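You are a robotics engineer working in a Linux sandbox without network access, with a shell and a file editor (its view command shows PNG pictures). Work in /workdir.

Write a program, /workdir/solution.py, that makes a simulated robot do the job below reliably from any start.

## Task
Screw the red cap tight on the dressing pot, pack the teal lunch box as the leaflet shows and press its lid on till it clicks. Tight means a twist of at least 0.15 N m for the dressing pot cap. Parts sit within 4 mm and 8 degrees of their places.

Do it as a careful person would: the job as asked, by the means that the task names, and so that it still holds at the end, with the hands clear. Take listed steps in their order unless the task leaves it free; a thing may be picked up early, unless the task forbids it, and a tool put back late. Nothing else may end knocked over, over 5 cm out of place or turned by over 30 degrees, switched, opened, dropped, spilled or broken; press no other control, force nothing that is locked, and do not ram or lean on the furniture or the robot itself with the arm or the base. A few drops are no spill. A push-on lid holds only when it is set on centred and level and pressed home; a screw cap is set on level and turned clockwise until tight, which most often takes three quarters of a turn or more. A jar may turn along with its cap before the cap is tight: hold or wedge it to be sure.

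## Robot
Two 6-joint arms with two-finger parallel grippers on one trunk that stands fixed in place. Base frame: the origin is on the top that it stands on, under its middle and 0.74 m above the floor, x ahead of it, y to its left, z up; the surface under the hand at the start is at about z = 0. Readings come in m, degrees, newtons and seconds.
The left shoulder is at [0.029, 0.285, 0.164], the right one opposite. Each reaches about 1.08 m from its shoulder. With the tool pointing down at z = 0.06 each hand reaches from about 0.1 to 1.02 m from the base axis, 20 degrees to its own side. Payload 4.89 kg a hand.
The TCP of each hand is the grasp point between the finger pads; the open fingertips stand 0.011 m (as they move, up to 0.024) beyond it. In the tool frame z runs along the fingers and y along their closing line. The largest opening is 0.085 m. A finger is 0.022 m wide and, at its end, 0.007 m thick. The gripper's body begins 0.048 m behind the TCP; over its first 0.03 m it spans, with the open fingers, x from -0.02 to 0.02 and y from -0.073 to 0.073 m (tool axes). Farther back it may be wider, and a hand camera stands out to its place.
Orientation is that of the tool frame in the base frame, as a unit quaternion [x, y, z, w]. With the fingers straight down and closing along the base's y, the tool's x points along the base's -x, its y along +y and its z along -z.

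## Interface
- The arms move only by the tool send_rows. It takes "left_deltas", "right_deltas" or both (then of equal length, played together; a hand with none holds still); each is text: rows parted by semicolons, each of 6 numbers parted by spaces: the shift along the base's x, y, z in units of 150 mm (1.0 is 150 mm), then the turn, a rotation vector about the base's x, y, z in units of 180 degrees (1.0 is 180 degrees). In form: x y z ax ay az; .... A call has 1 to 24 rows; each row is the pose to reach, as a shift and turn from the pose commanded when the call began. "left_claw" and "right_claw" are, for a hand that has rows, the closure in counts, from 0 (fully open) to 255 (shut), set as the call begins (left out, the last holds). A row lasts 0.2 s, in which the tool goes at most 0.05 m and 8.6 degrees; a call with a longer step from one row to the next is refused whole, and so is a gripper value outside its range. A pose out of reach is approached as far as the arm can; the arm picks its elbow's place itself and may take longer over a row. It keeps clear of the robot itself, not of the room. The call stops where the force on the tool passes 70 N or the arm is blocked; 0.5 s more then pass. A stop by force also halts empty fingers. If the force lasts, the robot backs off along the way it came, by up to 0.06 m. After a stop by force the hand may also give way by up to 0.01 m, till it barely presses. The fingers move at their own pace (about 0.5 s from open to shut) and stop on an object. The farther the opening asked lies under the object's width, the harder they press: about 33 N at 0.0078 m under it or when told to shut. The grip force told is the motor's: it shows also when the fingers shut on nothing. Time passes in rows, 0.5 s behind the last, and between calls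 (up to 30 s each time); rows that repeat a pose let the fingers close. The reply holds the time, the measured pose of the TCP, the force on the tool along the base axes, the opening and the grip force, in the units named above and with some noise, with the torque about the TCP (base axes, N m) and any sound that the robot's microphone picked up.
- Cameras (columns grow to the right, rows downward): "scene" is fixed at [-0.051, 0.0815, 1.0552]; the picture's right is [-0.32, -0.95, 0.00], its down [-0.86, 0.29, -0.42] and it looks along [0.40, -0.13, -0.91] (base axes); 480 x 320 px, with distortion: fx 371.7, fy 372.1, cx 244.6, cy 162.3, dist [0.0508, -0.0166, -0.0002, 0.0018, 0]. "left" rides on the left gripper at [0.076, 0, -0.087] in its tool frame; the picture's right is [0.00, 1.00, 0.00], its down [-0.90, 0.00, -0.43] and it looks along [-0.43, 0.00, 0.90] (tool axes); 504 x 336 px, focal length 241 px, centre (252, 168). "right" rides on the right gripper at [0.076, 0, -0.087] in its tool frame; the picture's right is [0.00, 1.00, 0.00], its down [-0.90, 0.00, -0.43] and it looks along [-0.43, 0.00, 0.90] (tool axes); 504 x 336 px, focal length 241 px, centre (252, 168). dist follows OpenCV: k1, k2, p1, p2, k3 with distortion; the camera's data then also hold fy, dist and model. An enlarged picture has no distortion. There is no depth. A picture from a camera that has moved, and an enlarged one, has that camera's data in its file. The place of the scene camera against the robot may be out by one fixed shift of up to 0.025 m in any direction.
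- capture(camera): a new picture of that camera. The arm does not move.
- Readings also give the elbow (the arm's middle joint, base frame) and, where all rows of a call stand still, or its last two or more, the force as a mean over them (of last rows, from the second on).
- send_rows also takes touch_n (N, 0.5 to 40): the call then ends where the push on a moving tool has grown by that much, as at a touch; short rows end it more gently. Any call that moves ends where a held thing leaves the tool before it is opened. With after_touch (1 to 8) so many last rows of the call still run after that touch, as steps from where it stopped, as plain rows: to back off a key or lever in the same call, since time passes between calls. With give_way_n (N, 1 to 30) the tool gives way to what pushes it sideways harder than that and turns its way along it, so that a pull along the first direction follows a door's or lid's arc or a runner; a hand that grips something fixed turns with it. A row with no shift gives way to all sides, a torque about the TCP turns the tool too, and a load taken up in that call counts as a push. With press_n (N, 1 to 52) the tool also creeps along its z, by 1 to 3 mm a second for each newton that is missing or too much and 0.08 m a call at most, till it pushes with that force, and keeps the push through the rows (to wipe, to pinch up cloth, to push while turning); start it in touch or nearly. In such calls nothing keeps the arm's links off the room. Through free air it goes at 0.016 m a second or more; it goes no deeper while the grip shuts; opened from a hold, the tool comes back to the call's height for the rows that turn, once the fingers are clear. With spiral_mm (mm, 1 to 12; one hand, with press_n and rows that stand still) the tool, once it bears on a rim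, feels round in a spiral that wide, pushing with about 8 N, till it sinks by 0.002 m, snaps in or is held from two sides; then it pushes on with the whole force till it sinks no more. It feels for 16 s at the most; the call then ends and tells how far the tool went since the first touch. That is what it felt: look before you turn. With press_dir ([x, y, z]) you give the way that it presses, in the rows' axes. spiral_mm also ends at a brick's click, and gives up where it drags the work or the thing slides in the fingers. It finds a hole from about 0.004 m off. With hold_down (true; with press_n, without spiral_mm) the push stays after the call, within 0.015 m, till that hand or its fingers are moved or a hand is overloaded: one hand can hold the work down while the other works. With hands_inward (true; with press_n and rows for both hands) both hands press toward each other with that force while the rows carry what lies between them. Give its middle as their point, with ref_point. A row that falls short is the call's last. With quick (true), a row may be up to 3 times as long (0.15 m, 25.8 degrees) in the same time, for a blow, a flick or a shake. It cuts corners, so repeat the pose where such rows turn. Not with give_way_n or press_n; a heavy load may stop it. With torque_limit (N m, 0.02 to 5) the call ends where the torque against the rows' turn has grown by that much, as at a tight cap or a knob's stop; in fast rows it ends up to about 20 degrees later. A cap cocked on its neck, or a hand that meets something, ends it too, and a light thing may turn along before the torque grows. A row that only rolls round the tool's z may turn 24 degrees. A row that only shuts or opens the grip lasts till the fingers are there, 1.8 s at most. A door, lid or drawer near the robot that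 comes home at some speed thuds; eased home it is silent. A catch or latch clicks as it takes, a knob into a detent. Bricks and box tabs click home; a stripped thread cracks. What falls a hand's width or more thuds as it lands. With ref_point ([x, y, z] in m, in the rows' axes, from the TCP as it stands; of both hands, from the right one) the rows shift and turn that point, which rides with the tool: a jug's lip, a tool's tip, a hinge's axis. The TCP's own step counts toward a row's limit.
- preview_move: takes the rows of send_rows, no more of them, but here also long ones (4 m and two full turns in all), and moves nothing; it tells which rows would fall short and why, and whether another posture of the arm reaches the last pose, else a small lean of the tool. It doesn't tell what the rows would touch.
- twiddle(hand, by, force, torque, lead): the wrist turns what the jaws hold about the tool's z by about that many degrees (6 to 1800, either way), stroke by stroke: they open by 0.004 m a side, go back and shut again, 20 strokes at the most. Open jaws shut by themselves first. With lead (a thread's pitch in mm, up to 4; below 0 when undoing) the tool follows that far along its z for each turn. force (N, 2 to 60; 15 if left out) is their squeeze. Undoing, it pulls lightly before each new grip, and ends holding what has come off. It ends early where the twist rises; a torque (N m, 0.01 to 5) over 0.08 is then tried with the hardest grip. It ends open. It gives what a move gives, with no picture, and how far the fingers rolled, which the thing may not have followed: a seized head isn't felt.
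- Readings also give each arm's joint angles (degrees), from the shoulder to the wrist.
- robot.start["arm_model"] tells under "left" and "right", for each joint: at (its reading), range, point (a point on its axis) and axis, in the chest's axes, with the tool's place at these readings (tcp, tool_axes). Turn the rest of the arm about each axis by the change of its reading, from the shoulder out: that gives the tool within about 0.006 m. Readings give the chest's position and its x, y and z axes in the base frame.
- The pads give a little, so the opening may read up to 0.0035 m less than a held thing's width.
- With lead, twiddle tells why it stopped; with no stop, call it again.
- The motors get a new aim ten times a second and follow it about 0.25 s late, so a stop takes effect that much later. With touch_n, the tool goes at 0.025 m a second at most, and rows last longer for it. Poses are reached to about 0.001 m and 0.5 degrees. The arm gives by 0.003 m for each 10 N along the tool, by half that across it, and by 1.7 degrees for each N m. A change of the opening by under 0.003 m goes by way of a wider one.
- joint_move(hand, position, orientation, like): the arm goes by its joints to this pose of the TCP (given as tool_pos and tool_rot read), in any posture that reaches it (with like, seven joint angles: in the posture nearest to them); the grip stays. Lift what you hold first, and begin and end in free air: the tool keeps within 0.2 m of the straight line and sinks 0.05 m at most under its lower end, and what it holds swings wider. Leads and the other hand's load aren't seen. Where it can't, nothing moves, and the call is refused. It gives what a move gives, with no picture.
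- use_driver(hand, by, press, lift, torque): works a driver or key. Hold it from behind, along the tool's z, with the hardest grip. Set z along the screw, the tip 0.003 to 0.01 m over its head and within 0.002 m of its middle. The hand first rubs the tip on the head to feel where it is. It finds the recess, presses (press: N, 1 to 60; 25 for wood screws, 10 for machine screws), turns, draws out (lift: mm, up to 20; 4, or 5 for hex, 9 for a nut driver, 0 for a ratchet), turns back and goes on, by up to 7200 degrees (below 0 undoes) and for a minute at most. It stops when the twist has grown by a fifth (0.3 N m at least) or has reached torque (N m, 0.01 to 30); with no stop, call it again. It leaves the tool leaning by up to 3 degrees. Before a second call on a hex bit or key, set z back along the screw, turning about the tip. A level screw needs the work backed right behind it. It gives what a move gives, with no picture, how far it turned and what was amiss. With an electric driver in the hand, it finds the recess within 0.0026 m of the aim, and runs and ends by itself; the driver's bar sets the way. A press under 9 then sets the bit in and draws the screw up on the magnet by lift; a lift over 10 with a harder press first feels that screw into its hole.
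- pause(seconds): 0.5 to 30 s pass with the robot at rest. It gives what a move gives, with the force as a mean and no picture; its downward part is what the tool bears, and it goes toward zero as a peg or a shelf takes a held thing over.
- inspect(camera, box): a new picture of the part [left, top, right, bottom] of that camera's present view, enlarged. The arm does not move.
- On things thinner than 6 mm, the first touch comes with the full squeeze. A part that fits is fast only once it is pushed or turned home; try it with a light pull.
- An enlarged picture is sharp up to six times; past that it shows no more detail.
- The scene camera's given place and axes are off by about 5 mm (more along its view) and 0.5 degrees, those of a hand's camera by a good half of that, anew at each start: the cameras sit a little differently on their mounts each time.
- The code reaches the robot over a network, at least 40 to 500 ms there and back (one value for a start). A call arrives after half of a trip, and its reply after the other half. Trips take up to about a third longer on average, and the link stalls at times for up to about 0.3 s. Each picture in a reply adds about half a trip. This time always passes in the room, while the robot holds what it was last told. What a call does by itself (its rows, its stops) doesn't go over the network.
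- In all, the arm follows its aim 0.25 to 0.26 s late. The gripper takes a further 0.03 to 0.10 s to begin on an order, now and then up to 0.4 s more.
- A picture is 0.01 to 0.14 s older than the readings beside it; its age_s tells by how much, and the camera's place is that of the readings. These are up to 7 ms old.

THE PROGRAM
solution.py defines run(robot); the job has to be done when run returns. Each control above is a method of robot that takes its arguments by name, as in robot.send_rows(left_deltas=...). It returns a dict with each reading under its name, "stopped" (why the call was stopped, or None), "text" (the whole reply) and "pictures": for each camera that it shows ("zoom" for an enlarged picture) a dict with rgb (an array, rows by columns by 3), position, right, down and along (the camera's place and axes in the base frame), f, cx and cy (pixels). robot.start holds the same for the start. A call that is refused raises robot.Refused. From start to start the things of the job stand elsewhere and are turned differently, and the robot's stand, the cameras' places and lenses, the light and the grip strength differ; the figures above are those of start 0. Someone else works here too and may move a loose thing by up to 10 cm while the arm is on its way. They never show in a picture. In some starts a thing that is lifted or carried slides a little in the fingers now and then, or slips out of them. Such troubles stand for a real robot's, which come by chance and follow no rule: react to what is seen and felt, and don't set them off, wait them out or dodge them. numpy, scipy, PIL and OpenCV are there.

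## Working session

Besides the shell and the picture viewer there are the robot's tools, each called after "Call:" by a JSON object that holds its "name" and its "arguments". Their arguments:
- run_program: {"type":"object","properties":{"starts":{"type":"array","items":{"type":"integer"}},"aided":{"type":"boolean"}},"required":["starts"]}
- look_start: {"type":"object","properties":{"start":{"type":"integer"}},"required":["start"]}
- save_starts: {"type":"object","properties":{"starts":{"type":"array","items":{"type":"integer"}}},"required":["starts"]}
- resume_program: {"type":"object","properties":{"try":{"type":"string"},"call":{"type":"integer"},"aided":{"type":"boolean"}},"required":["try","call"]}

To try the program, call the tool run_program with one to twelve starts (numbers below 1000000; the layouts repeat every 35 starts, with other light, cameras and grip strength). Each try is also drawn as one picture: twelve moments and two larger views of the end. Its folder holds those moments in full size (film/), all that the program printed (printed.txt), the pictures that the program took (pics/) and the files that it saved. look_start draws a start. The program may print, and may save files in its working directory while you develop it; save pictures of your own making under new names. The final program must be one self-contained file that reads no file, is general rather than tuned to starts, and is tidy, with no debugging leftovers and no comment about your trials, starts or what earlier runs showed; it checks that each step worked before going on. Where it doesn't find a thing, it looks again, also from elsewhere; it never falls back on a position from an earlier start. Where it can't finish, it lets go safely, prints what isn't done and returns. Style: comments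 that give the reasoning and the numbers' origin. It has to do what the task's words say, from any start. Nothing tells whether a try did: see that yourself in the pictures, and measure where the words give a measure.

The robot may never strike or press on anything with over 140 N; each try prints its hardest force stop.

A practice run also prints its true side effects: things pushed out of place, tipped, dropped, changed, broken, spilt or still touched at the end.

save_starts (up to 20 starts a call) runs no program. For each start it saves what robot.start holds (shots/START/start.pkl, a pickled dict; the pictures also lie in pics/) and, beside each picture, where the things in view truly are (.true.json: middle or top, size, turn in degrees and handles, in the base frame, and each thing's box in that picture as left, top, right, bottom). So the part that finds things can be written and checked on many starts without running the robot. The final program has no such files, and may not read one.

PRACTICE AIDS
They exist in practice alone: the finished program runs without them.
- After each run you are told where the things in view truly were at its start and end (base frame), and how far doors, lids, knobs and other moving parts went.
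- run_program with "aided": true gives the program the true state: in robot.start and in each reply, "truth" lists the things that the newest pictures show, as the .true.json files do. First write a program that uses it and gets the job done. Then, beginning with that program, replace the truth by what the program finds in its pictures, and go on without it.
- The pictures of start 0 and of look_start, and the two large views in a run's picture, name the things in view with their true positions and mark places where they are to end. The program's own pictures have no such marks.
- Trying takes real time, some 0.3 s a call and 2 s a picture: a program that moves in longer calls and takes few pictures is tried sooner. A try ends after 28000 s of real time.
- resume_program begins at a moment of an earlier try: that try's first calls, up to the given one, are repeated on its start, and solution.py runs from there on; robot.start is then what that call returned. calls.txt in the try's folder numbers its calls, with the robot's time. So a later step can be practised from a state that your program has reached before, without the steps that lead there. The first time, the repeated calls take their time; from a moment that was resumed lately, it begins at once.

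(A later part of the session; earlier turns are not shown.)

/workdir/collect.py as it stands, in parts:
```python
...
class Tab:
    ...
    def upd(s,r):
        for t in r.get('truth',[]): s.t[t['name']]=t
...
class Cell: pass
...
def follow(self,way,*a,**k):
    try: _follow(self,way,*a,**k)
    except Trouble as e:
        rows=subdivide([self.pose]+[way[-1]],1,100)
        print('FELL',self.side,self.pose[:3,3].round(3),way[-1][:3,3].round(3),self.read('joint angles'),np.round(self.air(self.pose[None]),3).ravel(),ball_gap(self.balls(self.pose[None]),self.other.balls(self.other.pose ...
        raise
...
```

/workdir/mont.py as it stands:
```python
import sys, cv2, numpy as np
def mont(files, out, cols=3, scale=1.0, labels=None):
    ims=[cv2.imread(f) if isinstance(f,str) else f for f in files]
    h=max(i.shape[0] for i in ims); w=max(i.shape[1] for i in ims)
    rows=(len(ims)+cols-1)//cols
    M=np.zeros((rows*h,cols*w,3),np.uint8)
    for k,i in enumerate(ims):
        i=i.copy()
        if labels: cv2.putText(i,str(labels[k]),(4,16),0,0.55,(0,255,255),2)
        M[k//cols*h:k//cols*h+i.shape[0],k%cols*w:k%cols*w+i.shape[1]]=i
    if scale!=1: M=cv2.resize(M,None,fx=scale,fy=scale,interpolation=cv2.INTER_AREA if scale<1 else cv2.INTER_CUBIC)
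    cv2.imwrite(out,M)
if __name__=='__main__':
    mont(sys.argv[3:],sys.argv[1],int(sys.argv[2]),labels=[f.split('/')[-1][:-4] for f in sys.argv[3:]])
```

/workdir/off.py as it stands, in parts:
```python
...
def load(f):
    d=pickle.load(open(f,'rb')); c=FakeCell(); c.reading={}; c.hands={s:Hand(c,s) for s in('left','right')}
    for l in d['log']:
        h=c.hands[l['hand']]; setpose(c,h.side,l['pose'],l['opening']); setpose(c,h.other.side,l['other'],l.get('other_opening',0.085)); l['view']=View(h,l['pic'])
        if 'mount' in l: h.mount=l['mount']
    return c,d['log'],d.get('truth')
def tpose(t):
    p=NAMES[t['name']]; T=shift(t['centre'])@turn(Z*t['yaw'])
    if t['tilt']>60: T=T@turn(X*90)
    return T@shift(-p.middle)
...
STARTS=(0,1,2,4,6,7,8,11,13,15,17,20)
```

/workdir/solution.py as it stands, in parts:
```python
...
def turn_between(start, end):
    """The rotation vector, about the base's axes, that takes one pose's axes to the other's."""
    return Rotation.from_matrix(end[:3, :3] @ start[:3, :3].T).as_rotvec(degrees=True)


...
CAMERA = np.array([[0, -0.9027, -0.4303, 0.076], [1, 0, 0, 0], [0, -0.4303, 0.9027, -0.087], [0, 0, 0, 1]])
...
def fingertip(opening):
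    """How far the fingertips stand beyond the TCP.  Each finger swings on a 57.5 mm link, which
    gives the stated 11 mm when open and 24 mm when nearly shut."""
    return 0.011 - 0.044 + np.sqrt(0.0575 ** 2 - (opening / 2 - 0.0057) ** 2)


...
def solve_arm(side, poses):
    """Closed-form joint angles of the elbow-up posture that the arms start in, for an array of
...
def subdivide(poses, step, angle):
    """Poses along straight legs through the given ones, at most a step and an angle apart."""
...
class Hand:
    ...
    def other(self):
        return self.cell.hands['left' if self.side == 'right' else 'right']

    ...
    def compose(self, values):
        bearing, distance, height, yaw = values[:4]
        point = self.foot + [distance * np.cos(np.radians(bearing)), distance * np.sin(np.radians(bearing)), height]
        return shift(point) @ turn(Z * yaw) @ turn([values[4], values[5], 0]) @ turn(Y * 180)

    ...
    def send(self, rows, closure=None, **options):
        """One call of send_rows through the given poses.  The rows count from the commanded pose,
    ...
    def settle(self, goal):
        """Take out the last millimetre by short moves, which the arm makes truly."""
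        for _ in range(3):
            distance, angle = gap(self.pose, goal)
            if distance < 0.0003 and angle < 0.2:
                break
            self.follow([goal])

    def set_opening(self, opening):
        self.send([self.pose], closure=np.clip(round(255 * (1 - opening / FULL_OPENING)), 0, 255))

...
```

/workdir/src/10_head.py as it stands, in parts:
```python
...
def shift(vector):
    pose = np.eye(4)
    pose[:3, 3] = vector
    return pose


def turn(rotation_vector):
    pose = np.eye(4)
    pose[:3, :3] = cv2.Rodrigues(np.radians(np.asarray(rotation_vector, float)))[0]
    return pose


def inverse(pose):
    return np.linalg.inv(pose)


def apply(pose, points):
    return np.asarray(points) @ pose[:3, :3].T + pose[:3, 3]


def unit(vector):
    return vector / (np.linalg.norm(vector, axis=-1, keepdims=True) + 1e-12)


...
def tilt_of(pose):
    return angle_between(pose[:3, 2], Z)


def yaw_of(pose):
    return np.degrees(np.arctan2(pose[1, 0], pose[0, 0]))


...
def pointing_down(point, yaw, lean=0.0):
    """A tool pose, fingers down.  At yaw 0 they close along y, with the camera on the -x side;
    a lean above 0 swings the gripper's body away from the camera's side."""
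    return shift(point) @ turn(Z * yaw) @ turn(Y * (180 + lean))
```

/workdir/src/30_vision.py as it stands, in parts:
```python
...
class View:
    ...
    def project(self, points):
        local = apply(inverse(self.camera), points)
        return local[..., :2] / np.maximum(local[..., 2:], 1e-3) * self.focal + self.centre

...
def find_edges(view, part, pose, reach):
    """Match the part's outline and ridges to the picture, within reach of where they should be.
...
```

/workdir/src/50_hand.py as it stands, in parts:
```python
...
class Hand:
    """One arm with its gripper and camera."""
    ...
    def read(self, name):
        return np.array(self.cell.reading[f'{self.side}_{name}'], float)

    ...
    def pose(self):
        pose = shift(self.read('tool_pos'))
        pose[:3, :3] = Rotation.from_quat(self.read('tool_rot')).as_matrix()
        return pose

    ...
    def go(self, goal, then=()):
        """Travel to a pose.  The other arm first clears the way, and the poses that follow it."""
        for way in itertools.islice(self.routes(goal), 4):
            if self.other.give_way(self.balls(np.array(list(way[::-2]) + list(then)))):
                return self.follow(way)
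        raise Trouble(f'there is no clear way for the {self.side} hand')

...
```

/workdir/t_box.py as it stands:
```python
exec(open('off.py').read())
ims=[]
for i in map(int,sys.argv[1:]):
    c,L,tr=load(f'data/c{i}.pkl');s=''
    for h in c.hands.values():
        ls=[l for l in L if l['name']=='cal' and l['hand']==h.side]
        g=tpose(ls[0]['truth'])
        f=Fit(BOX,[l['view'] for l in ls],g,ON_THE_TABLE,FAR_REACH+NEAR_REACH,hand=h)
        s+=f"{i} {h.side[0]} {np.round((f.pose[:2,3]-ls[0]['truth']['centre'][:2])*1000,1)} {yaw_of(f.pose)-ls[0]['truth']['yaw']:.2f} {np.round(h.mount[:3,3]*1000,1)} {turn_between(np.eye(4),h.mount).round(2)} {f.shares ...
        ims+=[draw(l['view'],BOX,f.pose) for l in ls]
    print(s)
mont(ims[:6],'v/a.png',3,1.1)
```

```bash
cd /workdir && cat > t_x.py <<'EOF'
exec(open('off.py').read())
np.set_printoptions(linewidth=200,suppress=True)
for mode in ('tool','picaxes+toolpos','pic','picaxes+campos','toolaxes+picpos'):
  S=[];D=[];M=[]
  for i in STARTS:
    c,L,tr=load(f'data/c{i}.pkl');o=[]
    for h in c.hands.values():
        ls=[l for l in L if l['name']=='cal' and l['hand']==h.side]
        for l in ls:
            p=l['pic']; T=l['pose']; C=np.eye(4); C[:3,:3]=np.array([p['right'],p['down'],p['along']]).T; C[:3,3]=p['position']
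            if mode=='tool': l['view'].stated=T@CAMERA
            if mode=='pic': l['view'].stated=C
            if mode=='picaxes+campos': C[:3,3]=(T@CAMERA)[:3,3]; l['view'].stated=C
            if mode=='toolaxes+picpos': C[:3,:3]=(T@CAMERA)[:3,:3]; l['view'].stated=C
        g=tpose(ls[0]['truth'])
        f=Fit(BOX,[l['view'] for l in ls],g,ON_THE_TABLE,FAR_REACH+NEAR_REACH,hand=h)
        S.append(f.share); o.append([*(f.pose[:2,3]-g[:2,3])*1000,yaw_of(f.pose)-ls[0]['truth']['yaw']]); M.append(h.mount[:3,3]*1000)
    D.append(o)
  D=np.array(D); print(mode,np.mean(S).round(3),'lr diff',(D[:,0]-D[:,1]).std(0).round(2),'vs truth',D.mean((0,1)).round(2),D.std((0,1)).round(2),'mount',np.mean(M,0).round(1),np.std(M,0).round(1))
print(L[4]['truth'])
EOF
python t_x.py; grep -n "tool_rot" -m3 -r runs/009_start0/*.txt | head; ls runs/009_start0; cat fit0.py | head -30
```

```text
tool 0.873 lr diff [0.51 0.57 0.4 ] vs truth [ 0.57  0.02 -0.02] [0.67 0.44 0.42] mount [-0.7  0.2 -2.3] [1.5 1.2 3.4]
picaxes+toolpos 0.888 lr diff [0.47 0.31 0.32] vs truth [ 0.45 -0.1  -0.02] [0.72 0.37 0.4 ] mount [-0.8  0.1 -2.3] [1.6 1.7 3.4]
pic 0.874 lr diff [0.7  0.69 0.35] vs truth [ 0.59 -0.05 -0.02] [0.84 0.92 0.42] mount [-0.7  0.9 -3. ] [1.6 1.5 3.5]
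picaxes+campos 0.882 lr diff [0.45 0.27 0.31] vs truth [ 0.4  -0.13 -0.01] [0.75 0.47 0.39] mount [-0.8  0.3 -2.1] [1.7 2.  3.4]
toolaxes+picpos 0.839 lr diff [1.01 0.92 0.43] vs truth [ 0.7   0.08 -0.05] [0.79 0.98 0.43] mount [-0.4  0.4 -3.3] [1.7 1.4 3.6]
{'name': 'teal lunch box', 'centre': [0.25, -0.032, 0.033], 'size': [0.2, 0.135, 0.066], 'yaw': 87.0, 'tilt': 0, 'foot_top_z': [0.0, 0.066]}
calls.txt
data.pkl
film
film.png
pics
printed.txt
solution.py
import numpy as np, cv2, pickle
from scipy.spatial.transform import Rotation as Rot
from scipy.optimize import least_squares
def rbox(a,b,z0,z1,rc,rb):
    P=[]
    for k,(sx,sy) in enumerate([(1,1),(-1,1),(-1,-1),(1,-1)]):
        for th in np.radians(90*k+np.linspace(0,90,7)):
            for ph in np.radians([0,30,60,90]):
                r=rc-rb+rb*np.cos(ph)
                for z in (z1-rb+rb*np.sin(ph),z0+rb-rb*np.sin(ph)):
                    P.append([sx*(a-rc)+r*np.cos(th),sy*(b-rc)+r*np.sin(th),z])
    return np.array(P)
class V:
    def __init__(s,l):
        p=l['pic']; s.rgb=p['rgb']; s.C=np.array(p['position']); s.M=np.array([p['right'],p['down'],p['along']]); s.f=p['f']; s.c=np.array([p['cx'],p['cy']])
        s.P=np.array(l['read'][l['hand']+'_tool_pos']); s.R=Rot.from_quat(l['read'][l['hand']+'_tool_rot'])
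    def proj(s,X,cal):
        q=((X-s.C)@s.M.T-cal[:3])@Rot.from_rotvec(cal[3:6]).as_matrix()
        return q[...,:2]/q[...,2:]*s.f+s.c+(cal[6] if len(cal)>6 else 0)
def teal(rgb):
    r,g,b=np.moveaxis(rgb.astype(np.float32),-1,0)
    return np.clip(((g-r)/(g+20)-0.05)/0.2,0,1)
def measure(v,X,cal,score,L):
    uv=v.proj(X,cal); idx=cv2.convexHull(uv.astype(np.float32),returnPoints=False)[:,0]
    A=uv[idx]; B=np.roll(A,-1,0); ln=np.linalg.norm(B-A,axis=1); cum=np.r_[0,np.cumsum(ln)]
    s=np.arange(0,cum[-1],8); k=np.searchsorted(cum,s,side='right')-1; t=(s-cum[k])/ln[k]
    i,j=idx[k],np.roll(idx,-1)[k]
    p=v.proj(X[i]*(1-t[:,None])+X[j]*t[:,None],cal)
    d=(B-A)[k]/ln[k,None]; n=np.c_[d[:,1],-d[:,0]]
    n*=np.sign(((p-A.mean(0))*n).sum(1))[:,None]
```

```bash
cd /workdir && cat >> off.py <<'EOF'
def resid(v,part,pose,reach=0.002,k=12):
    im=np.clip(v.rgb[:,:,::-1],0,255).astype(np.uint8).copy()
    pts,pl,_=find_edges(v,part,pose,reach)
    if len(pts):
        m=(pl*apply(inverse(v.camera),apply(pose,pts))).sum(1)
        for p,e,n in zip(v.project(apply(pose,pts)),m,unit(pl[:,:2])):
            q=p-n*e*k; cv2.line(im,(int(p[0]*16),int(p[1]*16)),(int(q[0]*16),int(q[1]*16)),(0,0,255),1,cv2.LINE_AA,4); cv2.circle(im,(int(p[0]*16),int(p[1]*16)),10,(255,255,255),-1,cv2.LINE_AA,4)
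    return im
EOF
sed -i 's/draw(l\[/resid(l[/' t_box.py; python t_box.py 15
```

```text
15 l [ 0.5 -0.7] 0.32 [-1.2 -2.1 -5.1] [-0.38 -0.04  0.01] [0.86 0.94 1.  ] | 15 r [ 0.9 -0.3] 1.20 [-1.9 -0.3 -1.9] [-0.15  0.01 -0.52] [1.   0.93 0.89] | 
```

View /workdir/v/a.png

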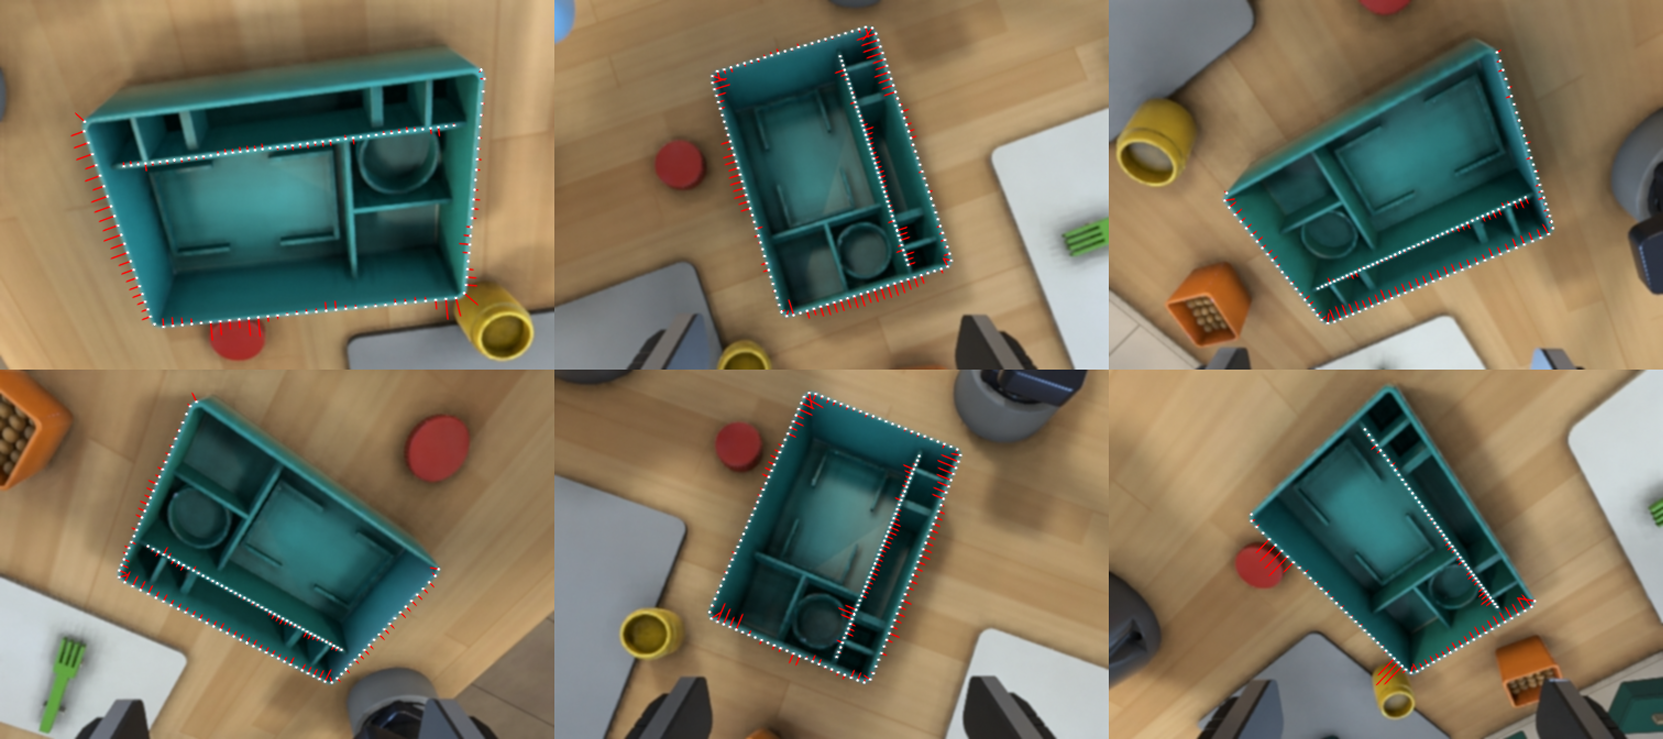

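```bash
cd /workdir && grep -A11 -E "^(start )?(1|16|13)\b" v/starts.txt | head -50; sed -n 1,27p collect.py > exp_base.py; cat >> exp_base.py <<'EOF'
np.set_printoptions(linewidth=200,suppress=True)
def setup(robot):
    c=Cell(); c.robot=robot; c.reading=robot.start; c.table=Tab(); c.hands={s:Hand(c,s) for s in('left','right')}
    c.table.upd(robot.start); return c
def extra(r): return [l for l in r['text'].split('\n') if l and not l.startswith(('time','left_','right_','chest'))]
def show(h,tag=''):
    r=h.cell.reading; print(tag,h.side[0],(h.pose[:3,3]*1000).round(1),'yaw',round(yaw_of(h.pose@turn(Y*180)),1),'tilt',round(180-tilt_of(h.pose),1),'F',r[h.side+'_ft_force'],'T',r[h.side+'_wrist_torque'],'op',r[h.side+'_opening'],r[h.side+'_grip_force'],'t',r['time'],r.get('stopped') or '',extra(r))
def see(c,h,names=()):
    r=c.robot.capture(camera=h.side); c.table.upd(r)
    for n in names: print('  truth',c.table.t[n])
def rise(c):
    for h in c.hands.values(): h.follow([shift(Z*max(0,0.36-h.pose[2,3]))@h.pose])
    for side,s in(('left',1),('right',-1)): c.hands[side].go(pointing_down([0.32,0.24*s,0.38],0,22)); see(c,c.hands[side])
EOF
head -30 v/starts.txt
```

```text
1 [0.4741, 0.4116, 0.3544] [0.466, -0.0907, 0.3504] [0.0001, 0.0001, 0.164] [-0.27 -1.28  1.12]
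     teal lunch box [0.204, 0.092, 0.033] [0.2, 0.135, 0.066] -174.0 0
     ice brick [0.381, 0.203, 0.012] [0.11, 0.055, 0.016] -132.0 4
     salad tub [0.448, 0.412, 0.028] [0.127, 0.097, 0.04] -124.0 0
     chickpea tub [0.299, -0.03, 0.033] [0.058, 0.046, 0.056] -8.0 14
     dressing pot [0.154, -0.031, 0.028] [0.042, 0.042, 0.056] -141.0 0
     lunch fork [0.333, 0.353, 0.02] [0.145, 0.022, 0.008] -89.0 0
     dressing pot cap [0.236, -0.163, 0.015] [0.044, 0.044, 0.014] -105.0 0
     lunch box lid [0.428, -0.242, 0.025] [0.208, 0.142, 0.036] 94.0 3
     lunch box leafle [0.606, 0.1, 0.133] [0.42, 0.193, 0.265] -90.0 0
     grey lunch box b [0.356, -0.165, 0.004] [0.24, 0.26, 0.008] -90.0 0
     white lunch box  [0.357, 0.353, 0.008] [0.2, 0.26, 0.016] -89.0 0
--
13 [0.5674, 0.2621, 0.3115] [0.6148, -0.2171, 0.3316] [0.0001, 0.0, 0.1639] [0.05 0.72 0.69]
     teal lunch box [0.345, 0.026, 0.033] [0.2, 0.135, 0.066] -88.0 0
     ice brick [0.346, 0.2, 0.016] [0.11, 0.055, 0.016] 6.0 0
     salad tub [0.367, 0.335, 0.028] [0.127, 0.097, 0.04] -60.0 0
     chickpea tub [0.231, -0.273, 0.036] [0.058, 0.046, 0.056] 1.0 0
     dressing pot [0.176, -0.029, 0.028] [0.042, 0.042, 0.056] -154.0 0
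     lunch fork [0.255, 0.282, 0.02] [0.145, 0.022, 0.008] -94.0 0
     dressing pot cap [0.254, -0.39, 0.014] [0.044, 0.044, 0.014] -178.0 19
     lunch box lid [0.396, -0.265, 0.026] [0.208, 0.142, 0.036] -90.0 0
     lunch box leafle [0.605, -0.059, 0.133] [0.42, 0.193, 0.265] -89.0 0
     grey lunch box b [0.356, -0.265, 0.004] [0.24, 0.26, 0.008] -90.0 0
     white lunch box  [0.278, 0.28, 0.008] [0.2, 0.26, 0.016] -94.0 0
--
16 [0.6412, 0.0903, 0.2795] [0.4453, -0.3414, 0.3466] [-0.0001, -0.0001, 0.164] [ 0.04 -0.1   1.06]
     teal lunch box [0.373, -0.055, 0.033] [0.2, 0.135, 0.066] -109.0 0
     ice brick [0.177, 0.103, 0.013] [0.11, 0.055, 0.016] -125.0 5
     salad tub [0.446, 0.305, 0.027] [0.127, 0.097, 0.04] 94.0 8
     chickpea tub [0.147, -0.081, 0.028] [0.058, 0.046, 0.056] -18.0 0
     dressing pot [0.235, -0.36, 0.036] [0.042, 0.042, 0.056] -32.0 0
     lunch fork [0.292, 0.239, 0.02] [0.145, 0.022, 0.008] -80.0 0
     dressing pot cap [0.406, -0.488, 0.007] [0.044, 0.044, 0.014] 83.0 0
     lunch box lid [0.396, -0.315, 0.026] [0.208, 0.142, 0.036] -90.0 0
     lunch box leafle [0.61, -0.053, 0.133] [0.42, 0.193, 0.265] -92.0 0
     grey lunch box b [0.356, -0.315, 0.004] [0.24, 0.26, 0.008] -90.0 0
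17 [0.6494, 0.4007, 0.3261] [0.5472, -0.1229, 0.3307] [0.0, -0.0001, 0.164] [ 0.06 -0.1   1.08]
0 [0.5335, 0.1745, 0.3058] [0.5901, -0.2966, 0.2907] [-0.0, -0.0001, 0.1641] [-0.05  0.08  1.06]
     teal lunch box [0.278, 0.027, 0.033] [0.2, 0.135, 0.066] -94.0 0
     ice brick [0.169, 0.275, 0.015] [0.11, 0.055, 0.016] 69.0 8
     salad tub [0.454, 0.272, 0.026] [0.127, 0.097, 0.04] 2.0 6
     chickpea tub [0.218, -0.131, 0.034] [0.058, 0.046, 0.056] 109.0 11
     dressing pot [0.128, -0.235, 0.021] [0.042, 0.042, 0.056] -86.0 90
     lunch fork [0.282, 0.25, 0.02] [0.145, 0.022, 0.008] -90.0 0
     lunch box lid [0.371, -0.367, 0.024] [0.208, 0.142, 0.036] 177.0 3
     lunch box leafle [0.559, -0.015, 0.133] [0.42, 0.193, 0.265] -93.0 0
     white lunch box  [0.306, 0.25, 0.008] [0.2, 0.26, 0.016] -90.0 0
     grey lunch box b [0.306, -0.265, 0.004] [0.24, 0.26, 0.008] -90.0 0
1 [0.4741, 0.4116, 0.3544] [0.466, -0.0907, 0.3504] [0.0001, 0.0001, 0.164] [-0.27 -1.28  1.12]
     teal lunch box [0.204, 0.092, 0.033] [0.2, 0.135, 0.066] -174.0 0
     ice brick [0.381, 0.203, 0.012] [0.11, 0.055, 0.016] -132.0 4
     salad tub [0.448, 0.412, 0.028] [0.127, 0.097, 0.04] -124.0 0
     chickpea tub [0.299, -0.03, 0.033] [0.058, 0.046, 0.056] -8.0 14
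     dressing pot [0.154, -0.031, 0.028] [0.042, 0.042, 0.056] -141.0 0
     lunch fork [0.333, 0.353, 0.02] [0.145, 0.022, 0.008] -89.0 0
     dressing pot cap [0.236, -0.163, 0.015] [0.044, 0.044, 0.014] -105.0 0
     lunch box lid [0.428, -0.242, 0.025] [0.208, 0.142, 0.036] 94.0 3
     lunch box leafle [0.606, 0.1, 0.133] [0.42, 0.193, 0.265] -90.0 0
     grey lunch box b [0.356, -0.165, 0.004] [0.24, 0.26, 0.008] -90.0 0
     white lunch box  [0.357, 0.353, 0.008] [0.2, 0.26, 0.016] -89.0 0
2 [0.5283, 0.3331, 0.2891] [0.5493, -0.1128, 0.2926] [0.0, -0.0001, 0.1642] [ 0.03 -0.62  0.63]
     teal lunch box [0.372, 0.114, 0.033] [0.2, 0.135, 0.066] -87.0 0
     ice brick [0.21, 0.325, 0.014] [0.11, 0.055, 0.016] -179.0 6
     salad tub [0.463, 0.439, 0.028] [0.127, 0.097, 0.04] -179.0 0
     chickpea tub [0.195, 0.053, 0.028] [0.058, 0.046, 0.056] 59.0 0
     dressing pot [0.208, -0.237, 0.032] [0.042, 0.042, 0.056] 171.0 15
     lunch fork [0.33, 0.363, 0.02] [0.145, 0.022, 0.008] -89.0 0
```

```bash
cd /workdir && cat > e1.py <<'EOF'
def run(robot):
    c=setup(robot); rise(c); h=c.hands['right']; T=c.table.t
    h.go(pointing_down([0.33,-0.5,0.2],40,0)); show(h,'arrive')
    for k in range(3):
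        r=robot.capture(camera='right'); p=r['pictures']['right']; print(r['time'],r['right_tool_pos'],r['right_tool_rot'],p['position'],p['right'],p['along']); c.table.upd(r)
    cap=np.array(T['dressing pot cap']['centre']); pot=np.array(T['dressing pot']['centre']); print(cap,pot)
    # move the pot to bare table
    g=pointing_down([pot[0],pot[1],pot[2]+0.028-0.02+fingertip(0.042)],0)
    h.set_opening(0.065); h.go(shift(Z*0.08)@g); h.settle(shift(Z*0.08)@g); h.follow([g]); show(h)
    h.send([h.pose],closure=255); show(h,'shut')
    h.follow([shift(Z*0.07)@g]); show(h,'lift')
    spot=np.array([0.33,-0.53,0]); g2=shift([spot[0]-pot[0],spot[1]-pot[1],-0.008])@g
    h.follow([shift(Z*0.07)@g2,shift(Z*0.005)@g2]); h.settle(shift(Z*0.005)@g2)
    h.send([shift(-Z*0.003)@g2],touch_n=4); show(h,'touch')
    h.set_opening(0.065); h.follow([shift(Z*0.08)@g2]); see(c,h,['dressing pot'])
    pot=np.array(T['dressing pot']['centre'])
    g=pointing_down([cap[0],cap[1],0.003+fingertip(0.044)],60)
    h.follow([shift(Z*0.1)@g,shift(Z*0.02)@g]); h.settle(shift(Z*0.02)@g); h.follow([g]); show(h)
    h.send([h.pose],closure=255); show(h,'shut')
    h.follow([shift(Z*0.08)@g]); see(c,h,['dressing pot cap'])
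    a=pointing_down([pot[0],pot[1],g[2,3]+0.06],90)
    h.follow([a]); h.settle(a); see(c,h,['dressing pot cap']); show(h)
    h.send([shift(-Z*0.025)@a],touch_n=4); show(h,'touch'); see(c,h,['dressing pot cap','dressing pot'])
    h.send([h.pose]*3,press_n=15); show(h,'press')
    for k in range(4):
        p=h.pose; h.send([p@turn(Z*10*(i+1)) for i in range(5)],press_n=15,torque_limit=0.3); show(h,'turn'); see(c,h,['dressing pot cap','dressing pot'])
    c.reading=robot.twiddle(hand='right',by=360,force=30,torque=0.25,lead=3); show(h,'twiddle'); see(c,h,['dressing pot cap','dressing pot'])
    h.set_opening(0.07); h.follow([shift(Z*0.08)@h.pose]); see(c,h,['dressing pot cap','dressing pot'])
EOF
cat src/*.py exp_base.py e1.py > solution.py
```

```text
(no output)
```

Call:
{"name": "run_program", "arguments": {"starts": [16], "aided": true}}

```text
start 16: the program crashed; ended at 10 s after 8 calls; force stops 0; side effects: none; picture: runs/010_start16/film.png
truly, at the start (base frame, m): teal lunch box middle [0.373, -0.055, 0.033], turned -109.0 degrees; ice brick middle [0.177, 0.103, 0.013], turned -125.0 degrees; salad tub middle [0.446, 0.305, 0.027], turned 94.0 degrees; chickpea tub middle [0.147, -0.081, 0.028], turned -18.0 degrees; dressing pot middle [0.235, -0.36, 0.036], turned -32.0 degrees; lunch fork middle [0.292, 0.239, 0.02], turned -80.0 degrees; dressing pot cap middle [0.406, -0.488, 0.007], turned 83.0 degrees; lunch box lid middle [0.396, -0.315, 0.026], turned -90.0 degrees; lunch box leaflet middle [0.61, -0.053, 0.133], turned -92.0 degrees; grey lunch box board middle [0.356, -0.315, 0.004], turned -90.0 degrees
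truly, at the end (base frame, m): teal lunch box middle [0.373, -0.055, 0.033], turned -109.0 degrees; ice brick middle [0.177, 0.103, 0.013], turned -125.0 degrees; salad tub middle [0.446, 0.305, 0.027], turned 94.0 degrees; chickpea tub middle [0.147, -0.081, 0.028], turned -18.0 degrees; dressing pot middle [0.235, -0.36, 0.036], turned -32.0 degrees; lunch fork middle [0.292, 0.239, 0.02], turned -80.0 degrees; dressing pot cap middle [0.406, -0.488, 0.007], turned 83.0 degrees; lunch box lid middle [0.396, -0.315, 0.026], turned -90.0 degrees; grey lunch box board middle [0.356, -0.315, 0.004], turned -90.0 degrees; white lunch box board middle [0.316, 0.243, 0.008], turned -80.0 degrees
arrive r [ 331.7 -499.7  199.6] yaw 39.8 tilt 0.6 F [0.3, 0.0, 0.4] T [0.0, -0.01, -0.01] op 0.0854 0.1 t 9.4  ["right joints allow a turn about the tool's z of: [260.0, -90.0]"]
Traceback (most recent call last):
  File "solution.py", line 805, in run
    r=robot.capture(camera='right'); p=r['pictures']['right']; print(r['time'],r['right_tool_pos'],r['right_tool_rot'],p['position'],p['right'],p['along']); c.table.upd(r)
                                                                     ~^^^^^^^^
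KeyError: 'time'
```

```bash
cd /workdir && python - <<'EOF'
s=open('e1.py').read()
s=s.replace("print(r['time'],r['right_tool_pos'],r['right_tool_rot'],p['position'],p['right'],p['along']); c.table.upd(r)","print(list(r),p['position'],p['right'],p['along']); c.table.upd(r); print(c.reading['right_tool_pos'],c.reading['right_tool_rot'],(h.pose@CAMERA)[:3,[3,0,2]].T.round(4).ravel()); c.reading=robot.pause(seconds=0.5)")
open('e1.py','w').write(s)
EOF
cat src/*.py exp_base.py e1.py > solution.py
```

```text
(no output)
```

Call:
{"name": "run_program", "arguments": {"starts": [16], "aided": true}}

```text
start 16: the program crashed; ended at 21 s after 19 calls; force stops 0; side effects: none; picture: runs/011_start16/film.png
truly, at the start (base frame, m): teal lunch box middle [0.373, -0.055, 0.033], turned -109.0 degrees; ice brick middle [0.177, 0.103, 0.013], turned -125.0 degrees; salad tub middle [0.446, 0.305, 0.027], turned 94.0 degrees; chickpea tub middle [0.147, -0.081, 0.028], turned -18.0 degrees; dressing pot middle [0.235, -0.36, 0.036], turned -32.0 degrees; lunch fork middle [0.292, 0.239, 0.02], turned -80.0 degrees; dressing pot cap middle [0.406, -0.488, 0.007], turned 83.0 degrees; lunch box lid middle [0.396, -0.315, 0.026], turned -90.0 degrees; lunch box leaflet middle [0.61, -0.053, 0.133], turned -92.0 degrees; grey lunch box board middle [0.356, -0.315, 0.004], turned -90.0 degrees
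truly, at the end (base frame, m): teal lunch box middle [0.373, -0.055, 0.033], turned -109.0 degrees; ice brick middle [0.177, 0.103, 0.013], turned -125.0 degrees; salad tub middle [0.446, 0.305, 0.027], turned 94.0 degrees; chickpea tub middle [0.147, -0.081, 0.028], turned -18.0 degrees; dressing pot middle [0.235, -0.36, 0.036], turned -32.0 degrees; lunch fork middle [0.292, 0.239, 0.02], turned -80.0 degrees; dressing pot cap middle [0.406, -0.488, 0.007], turned 83.0 degrees; lunch box lid middle [0.396, -0.315, 0.026], turned -90.0 degrees; grey lunch box board middle [0.356, -0.315, 0.004], turned -90.0 degrees; white lunch box board middle [0.316, 0.243, 0.008], turned -80.0 degrees
arrive r [ 332.2 -499.9  199.9] yaw 39.6 tilt 0.3 F [0.4, 0.6, 0.6] T [0.01, 0.01, 0.01] op 0.0854 0.1 t 9.7  ["right joints allow a turn about the tool's z of: [260.0, -90.0]"]
['stopped', 'text', 'taken', 'truth', 'pictures'] [ 0.2735 -0.5486  0.2864] [-0.6394  0.7689  0.0009] [ 0.3279  0.2736 -0.9042]
[0.3322, -0.4999, 0.1999] [-0.339, 0.941, -0.001, -0.002] [ 0.2739 -0.5481  0.2872 -0.6377  0.7702 -0.0005  0.3287  0.2715 -0.9046]
['stopped', 'text', 'taken', 'truth', 'pictures'] [ 0.2735 -0.5485  0.2865] [-0.6393  0.7689  0.0006] [ 0.3278  0.2732 -0.9044]
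[0.3322, -0.4999, 0.1998] [-0.339, 0.941, -0.001, -0.002] [ 0.2739 -0.5481  0.2871 -0.6377  0.7702 -0.0005  0.3287  0.2715 -0.9046]
['stopped', 'text', 'taken', 'truth', 'pictures'] [ 0.2735 -0.5485  0.2865] [-0.6393  0.769   0.0006] [ 0.3278  0.2732 -0.9044]
[0.3322, -0.4999, 0.1999] [-0.339, 0.941, -0.001, -0.002] [ 0.2739 -0.5481  0.2872 -0.6377  0.7702 -0.0005  0.3287  0.2715 -0.9046]
[ 0.406 -0.488  0.007] [ 0.235 -0.36   0.036]
FELL right [ 0.235 -0.36   0.145] [ 0.235 -0.36   0.066] [-27.  -58.7   0.  148.4  89.7  90.1 -27. ] [-0.003  0.064] [0.33] ['time: 21.1', "right hand out of reach, approached as far as the arm can: row 1 (row 1: the arm would meet the robot's body; short by 0.039 m and 0.0 degrees)", "right joints allow a turn about the tool's z of: [0.0, -10.0]"]
Traceback (most recent call last):
  File "solution.py", line 809, in run
    h.set_opening(0.065); h.go(shift(Z*0.08)@g); h.settle(shift(Z*0.08)@g); h.follow([g]); show(h)
                                                                            ~~~~~~~~^^^^^
  File "solution.py", line 780, in follow
    try: _follow(self,way,*a,**k)
         ~~~~~~~^^^^^^^^^^^^^^^^^
  File "solution.py", line 694, in follow
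    raise Trouble(f'the {self.side} hand did not get through: {stopped or "it fell short"}')
<run_path>.Trouble: the right hand did not get through: it fell short
```

```bash
cd /workdir && cat > e2.py <<'EOF'
def rowtext(start,rows):
    out=[]; acc=None
    return ';'.join(' '.join(f'{v:.5f}' for v in np.append((row[:3,3]-start[:3,3])/0.15,turn_between(start,row)/180)) for row in rows)
def run(robot):
    c=setup(robot); rise(c); h=c.hands['right']
    h.other.go(pointing_down([0.35,0.5,0.4],30,0))
    h.go(pointing_down([0.42,-0.42,0.36],0,0)); s=h.pose
    rng=np.random.default_rng(int(robot.start['right_tool_pos'][0]*1e4)); out=[]; t0=time.time()
    while len(out)<260:
        kind=rng.choice(['in','down','mast'],p=[.45,.35,.2])
        b=rng.uniform(-10,60); yaw=rng.uniform(-170,170); lean=rng.normal(0,1,2)*rng.choice([0,12,28]); z=rng.uniform(0.02,0.4)
        if kind=='in': A=h.compose([b,0.4,z,yaw,*lean]); B=h.compose([b,0.02,z,yaw,*lean])
        if kind=='down': r=rng.uniform(0.12,0.26); A=h.compose([b,r,0.45,yaw,*lean]); B=h.compose([b,r,0.0,yaw,*lean])
        if kind=='mast':
            A=h.compose([0,0.4,z,yaw,*lean]); a=np.radians(rng.uniform(-70,40)); A[:2,3]=0.35*np.cos(a),0.35*np.sin(a); B=A.copy(); B[:2,3]=0
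        M=A.copy(); M[:3,3]=0.42,-0.42,0.36
        way=subdivide([s,M,A],0.04,8)
        w=np.array(way); _,ok,up,lo=solve_arm('right',w)
        if not ok.all(): continue
        r=robot.preview_move(right_deltas=rowtext(s,[M,A,B]))
        out.append(dict(kind=kind,A=A,B=B,text=r['text']))
    for o in out[:5]: print(o['text'])
    pickle.dump(dict(out=out,other=h.other.pose),open('prev.pkl','wb')); print(time.time()-t0)
EOF
cat src/*.py exp_base.py e2.py > solution.py
```

```text
(no output)
```

Call:
{"name": "run_program", "arguments": {"starts": [16,1,13,2]}}

```text
start 16: the program ran to its end; ended at 70 s after 268 calls; force stops 0; side effects: none; picture: runs/012_start16/film.png
truly, at the start (base frame, m): teal lunch box middle [0.373, -0.055, 0.033], turned -109.0 degrees; ice brick middle [0.177, 0.103, 0.013], turned -125.0 degrees; salad tub middle [0.446, 0.305, 0.027], turned 94.0 degrees; chickpea tub middle [0.147, -0.081, 0.028], turned -18.0 degrees; dressing pot middle [0.235, -0.36, 0.036], turned -32.0 degrees; lunch fork middle [0.292, 0.239, 0.02], turned -80.0 degrees; dressing pot cap middle [0.406, -0.488, 0.007], turned 83.0 degrees; lunch box lid middle [0.396, -0.315, 0.026], turned -90.0 degrees; lunch box leaflet middle [0.61, -0.053, 0.133], turned -92.0 degrees; grey lunch box board middle [0.356, -0.315, 0.004], turned -90.0 degrees
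truly, at the end (base frame, m): teal lunch box middle [0.373, -0.055, 0.033], turned -109.0 degrees; ice brick middle [0.177, 0.103, 0.013], turned -125.0 degrees; salad tub middle [0.446, 0.305, 0.027], turned 94.0 degrees; chickpea tub middle [0.147, -0.081, 0.028], turned -18.0 degrees; dressing pot middle [0.235, -0.36, 0.036], turned -32.0 degrees; lunch fork middle [0.292, 0.239, 0.02], turned -80.0 degrees; dressing pot cap middle [0.406, -0.488, 0.007], turned 83.0 degrees; lunch box lid middle [0.396, -0.315, 0.026], turned -90.0 degrees; grey lunch box board middle [0.356, -0.315, 0.004], turned -90.0 degrees
right hand would fall short: row 3 (row 3: the arm would meet the robot's body; short by 0.061 m and 0.0 degrees; another posture of the arm reaches the last pose)
right hand would fall short: row 3 (row 3: the arm would meet the robot's body; short by 0.178 m and 0.0 degrees; no clear posture reaches the last pose from here)
right hand would fall short: row 3 (row 3: the arm would meet the robot's body; short by 0.25 m and 0.0 degrees; no clear posture reaches the last pose from here)
right hand would fall short: row 3 (row 3: the arm would meet the robot's body; short by 0.311 m and 0.0 degrees; no clear posture reaches the last pose from here; it does with the tool turned by [-10.0, 11.0, 2.0] degrees about the base axes)
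right hand would fall short: row 3 (row 3: the arm would meet the robot's body; short by 0.211 m and 0.0 degrees; no clear posture reaches the last pose from here; it does with the tool turned by [13.0, 8.0, -2.0] degrees about the base axes)
142.7586007118225

start 1: the program ran to its end; ended at 102 s after 268 calls; force stops 0; side effects: none; picture: runs/012_start1/film.png
truly, at the start (base frame, m): teal lunch box middle [0.204, 0.092, 0.033], turned -174.0 degrees; ice brick middle [0.381, 0.203, 0.012], turned -132.0 degrees; salad tub middle [0.448, 0.412, 0.028], turned -124.0 degrees; chickpea tub middle [0.299, -0.03, 0.033], turned -8.0 degrees; dressing pot middle [0.154, -0.031, 0.028], turned -141.0 degrees; lunch fork middle [0.333, 0.353, 0.02], turned -89.0 degrees; dressing pot cap middle [0.236, -0.163, 0.015], turned -105.0 degrees; lunch box lid middle [0.428, -0.242, 0.025], turned 94.0 degrees; lunch box leaflet middle [0.606, 0.1, 0.133], turned -90.0 degrees; grey lunch box board middle [0.356, -0.165, 0.004], turned -90.0 degrees; white lunch box board middle [0.357, 0.353, 0.008], turned -89.0 degrees
truly, at the end (base frame, m): teal lunch box middle [0.204, 0.092, 0.033], turned -174.0 degrees; ice brick middle [0.381, 0.203, 0.012], turned -132.0 degrees; salad tub middle [0.448, 0.412, 0.028], turned -124.0 degrees; chickpea tub middle [0.299, -0.03, 0.033], turned -8.0 degrees; dressing pot middle [0.154, -0.031, 0.028], turned -141.0 degrees; lunch fork middle [0.333, 0.353, 0.02], turned -89.0 degrees; dressing pot cap middle [0.236, -0.163, 0.015], turned -105.0 degrees; lunch box lid middle [0.428, -0.242, 0.025], turned 94.0 degrees; white lunch box board middle [0.357, 0.353, 0.008], turned -89.0 degrees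; grey lunch box board middle [0.356, -0.165, 0.004], turned -90.0 degrees
right hand would fall short: row 3 (row 3: the arm would meet the robot's body; short by 0.147 m and 0.0 degrees; another posture of the arm reaches the last pose)
right hand would fall short: row 3 (row 3: the arm would meet the robot's body; short by 0.017 m and 0.0 degrees; no clear posture reaches the last pose from here; it does with the tool turned by [-15.0, -3.0, 0.0] degrees about the base axes)
right hand would fall short: row 3 (row 3: the arm would meet the other arm; short by 0.096 m and 0.0 degrees; no clear posture reaches the last pose from here; it does with the tool turned by [-7.0, 27.0, -11.0] degrees about the base axes)
right hand would fall short: row 3 (row 3: the arm would meet the robot's body; short by 0.247 m and 0.0 degrees; no clear posture reaches the last pose from here; it does with the tool turned by [-16.0, 25.0, 0.0] degrees about the base axes)
right hand would fall short: row 3 (row 3: the arm would meet the robot's body; short by 0.153 m and 0.0 degrees; no clear posture reaches the last pose from here; it does with the tool turned by [-13.0, -8.0, 0.0] degrees about the base axes)
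166.93869471549988

start 13: the program ran to its end; ended at 103 s after 268 calls; force stops 0; side effects: none; picture: runs/012_start13/film.png
truly, at the start (base frame, m): teal lunch box middle [0.345, 0.026, 0.033], turned -88.0 degrees; ice brick middle [0.346, 0.2, 0.016], turned 6.0 degrees; salad tub middle [0.367, 0.335, 0.028], turned -60.0 degrees; chickpea tub middle [0.231, -0.273, 0.036], turned 1.0 degrees; dressing pot middle [0.176, -0.029, 0.028], turned -154.0 degrees; lunch fork middle [0.255, 0.282, 0.02], turned -94.0 degrees; dressing pot cap middle [0.254, -0.39, 0.014], turned -178.0 degrees; lunch box lid middle [0.396, -0.265, 0.026], turned -90.0 degrees; lunch box leaflet middle [0.605, -0.059, 0.133], turned -89.0 degrees; grey lunch box board middle [0.356, -0.265, 0.004], turned -90.0 degrees; white lunch box board middle [0.278, 0.28, 0.008], turned -94.0 degrees
truly, at the end (base frame, m): teal lunch box middle [0.345, 0.026, 0.033], turned -88.0 degrees; ice brick middle [0.346, 0.2, 0.016], turned 6.0 degrees; salad tub middle [0.367, 0.335, 0.028], turned -60.0 degrees; chickpea tub middle [0.231, -0.273, 0.036], turned 1.0 degrees; dressing pot middle [0.176, -0.029, 0.028], turned -154.0 degrees; lunch fork middle [0.255, 0.282, 0.02], turned -94.0 degrees; dressing pot cap middle [0.254, -0.39, 0.014], turned -178.0 degrees; lunch box lid middle [0.396, -0.265, 0.026], turned -90.0 degrees; grey lunch box board middle [0.356, -0.265, 0.004], turned -90.0 degrees
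right hand would fall short: row 3 (row 3: the arm would meet the robot's body; short by 0.181 m and 0.0 degrees; no clear posture reaches the last pose from here)
right hand would fall short: row 3 (row 3: the arm would meet the robot's body; short by 0.128 m and 0.0 degrees; another posture of the arm reaches the last pose)
right hand would fall short: row 3 (row 3: the arm would meet the robot's body; short by 0.208 m and 0.0 degrees; no clear posture reaches the last pose from here)
right hand would fall short: row 3 (row 3: the arm would meet the robot's body; short by 0.06 m and 0.0 degrees; no clear posture reaches the last pose from here)
right hand would fall short: row 3 (row 3: the arm would meet the robot's body; short by 0.184 m and 0.0 degrees; no clear posture reaches the last pose from here)
168.49643397331238

start 2: the program ran to its end; ended at 31 s after 268 calls; force stops 0; side effects: none; picture: runs/012_start2/film.png
truly, at the start (base frame, m): teal lunch box middle [0.372, 0.114, 0.033], turned -87.0 degrees; ice brick middle [0.21, 0.325, 0.014], turned -179.0 degrees; salad tub middle [0.463, 0.439, 0.028], turned -179.0 degrees; chickpea tub middle [0.195, 0.053, 0.028], turned 59.0 degrees; dressing pot middle [0.208, -0.237, 0.032], turned 171.0 degrees; lunch fork middle [0.33, 0.363, 0.02], turned -89.0 degrees; dressing pot cap middle [0.211, -0.08, 0.012], turned 180.0 degrees; lunch box lid middle [0.384, -0.123, 0.026], turned 87.0 degrees; lunch box leaflet middle [0.606, 0.082, 0.133], turned -88.0 degrees; white lunch box board middle [0.354, 0.364, 0.008], turned -89.0 degrees; grey lunch box board middle [0.356, -0.165, 0.004], turned -90.0 degrees
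truly, at the end (base frame, m): teal lunch box middle [0.372, 0.114, 0.033], turned -87.0 degrees; ice brick middle [0.21, 0.325, 0.014], turned -179.0 degrees; salad tub middle [0.463, 0.439, 0.028], turned -179.0 degrees; chickpea tub middle [0.195, 0.053, 0.028], turned 59.0 degrees; dressing pot middle [0.208, -0.237, 0.032], turned 171.0 degrees; lunch fork middle [0.33, 0.363, 0.02], turned -89.0 degrees; dressing pot cap middle [0.211, -0.08, 0.012], turned 180.0 degrees; lunch box lid middle [0.384, -0.123, 0.026], turned 87.0 degrees; white lunch box board middle [0.354, 0.364, 0.008], turned -89.0 degrees; grey lunch box board middle [0.356, -0.165, 0.004], turned -90.0 degrees
right hand would fall short: row 3 (row 3: the arm would meet the robot's body; short by 0.211 m and 0.0 degrees; another posture of the arm reaches the last pose)
right hand would fall short: row 3 (row 3: the arm would meet the robot's body; short by 0.144 m and 0.0 degrees; no clear posture reaches the last pose from here)
right hand would fall short: row 3 (row 3: the arm would meet the robot's body; short by 0.067 m and 0.0 degrees; another posture of the arm reaches the last pose)
right hand would fall short: row 3 (row 3: the arm would meet the robot's body; short by 0.267 m and 0.0 degrees; no clear posture reaches the last pose from here)
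right hand would fall short: row 3 (row 3: the arm would meet the robot's body; short by 0.051 m and 0.0 degrees; no clear posture reaches the last pose from here; it does with the tool turned by [2.0, -13.0, 8.0] degrees about the base axes)
116.15183782577515
```

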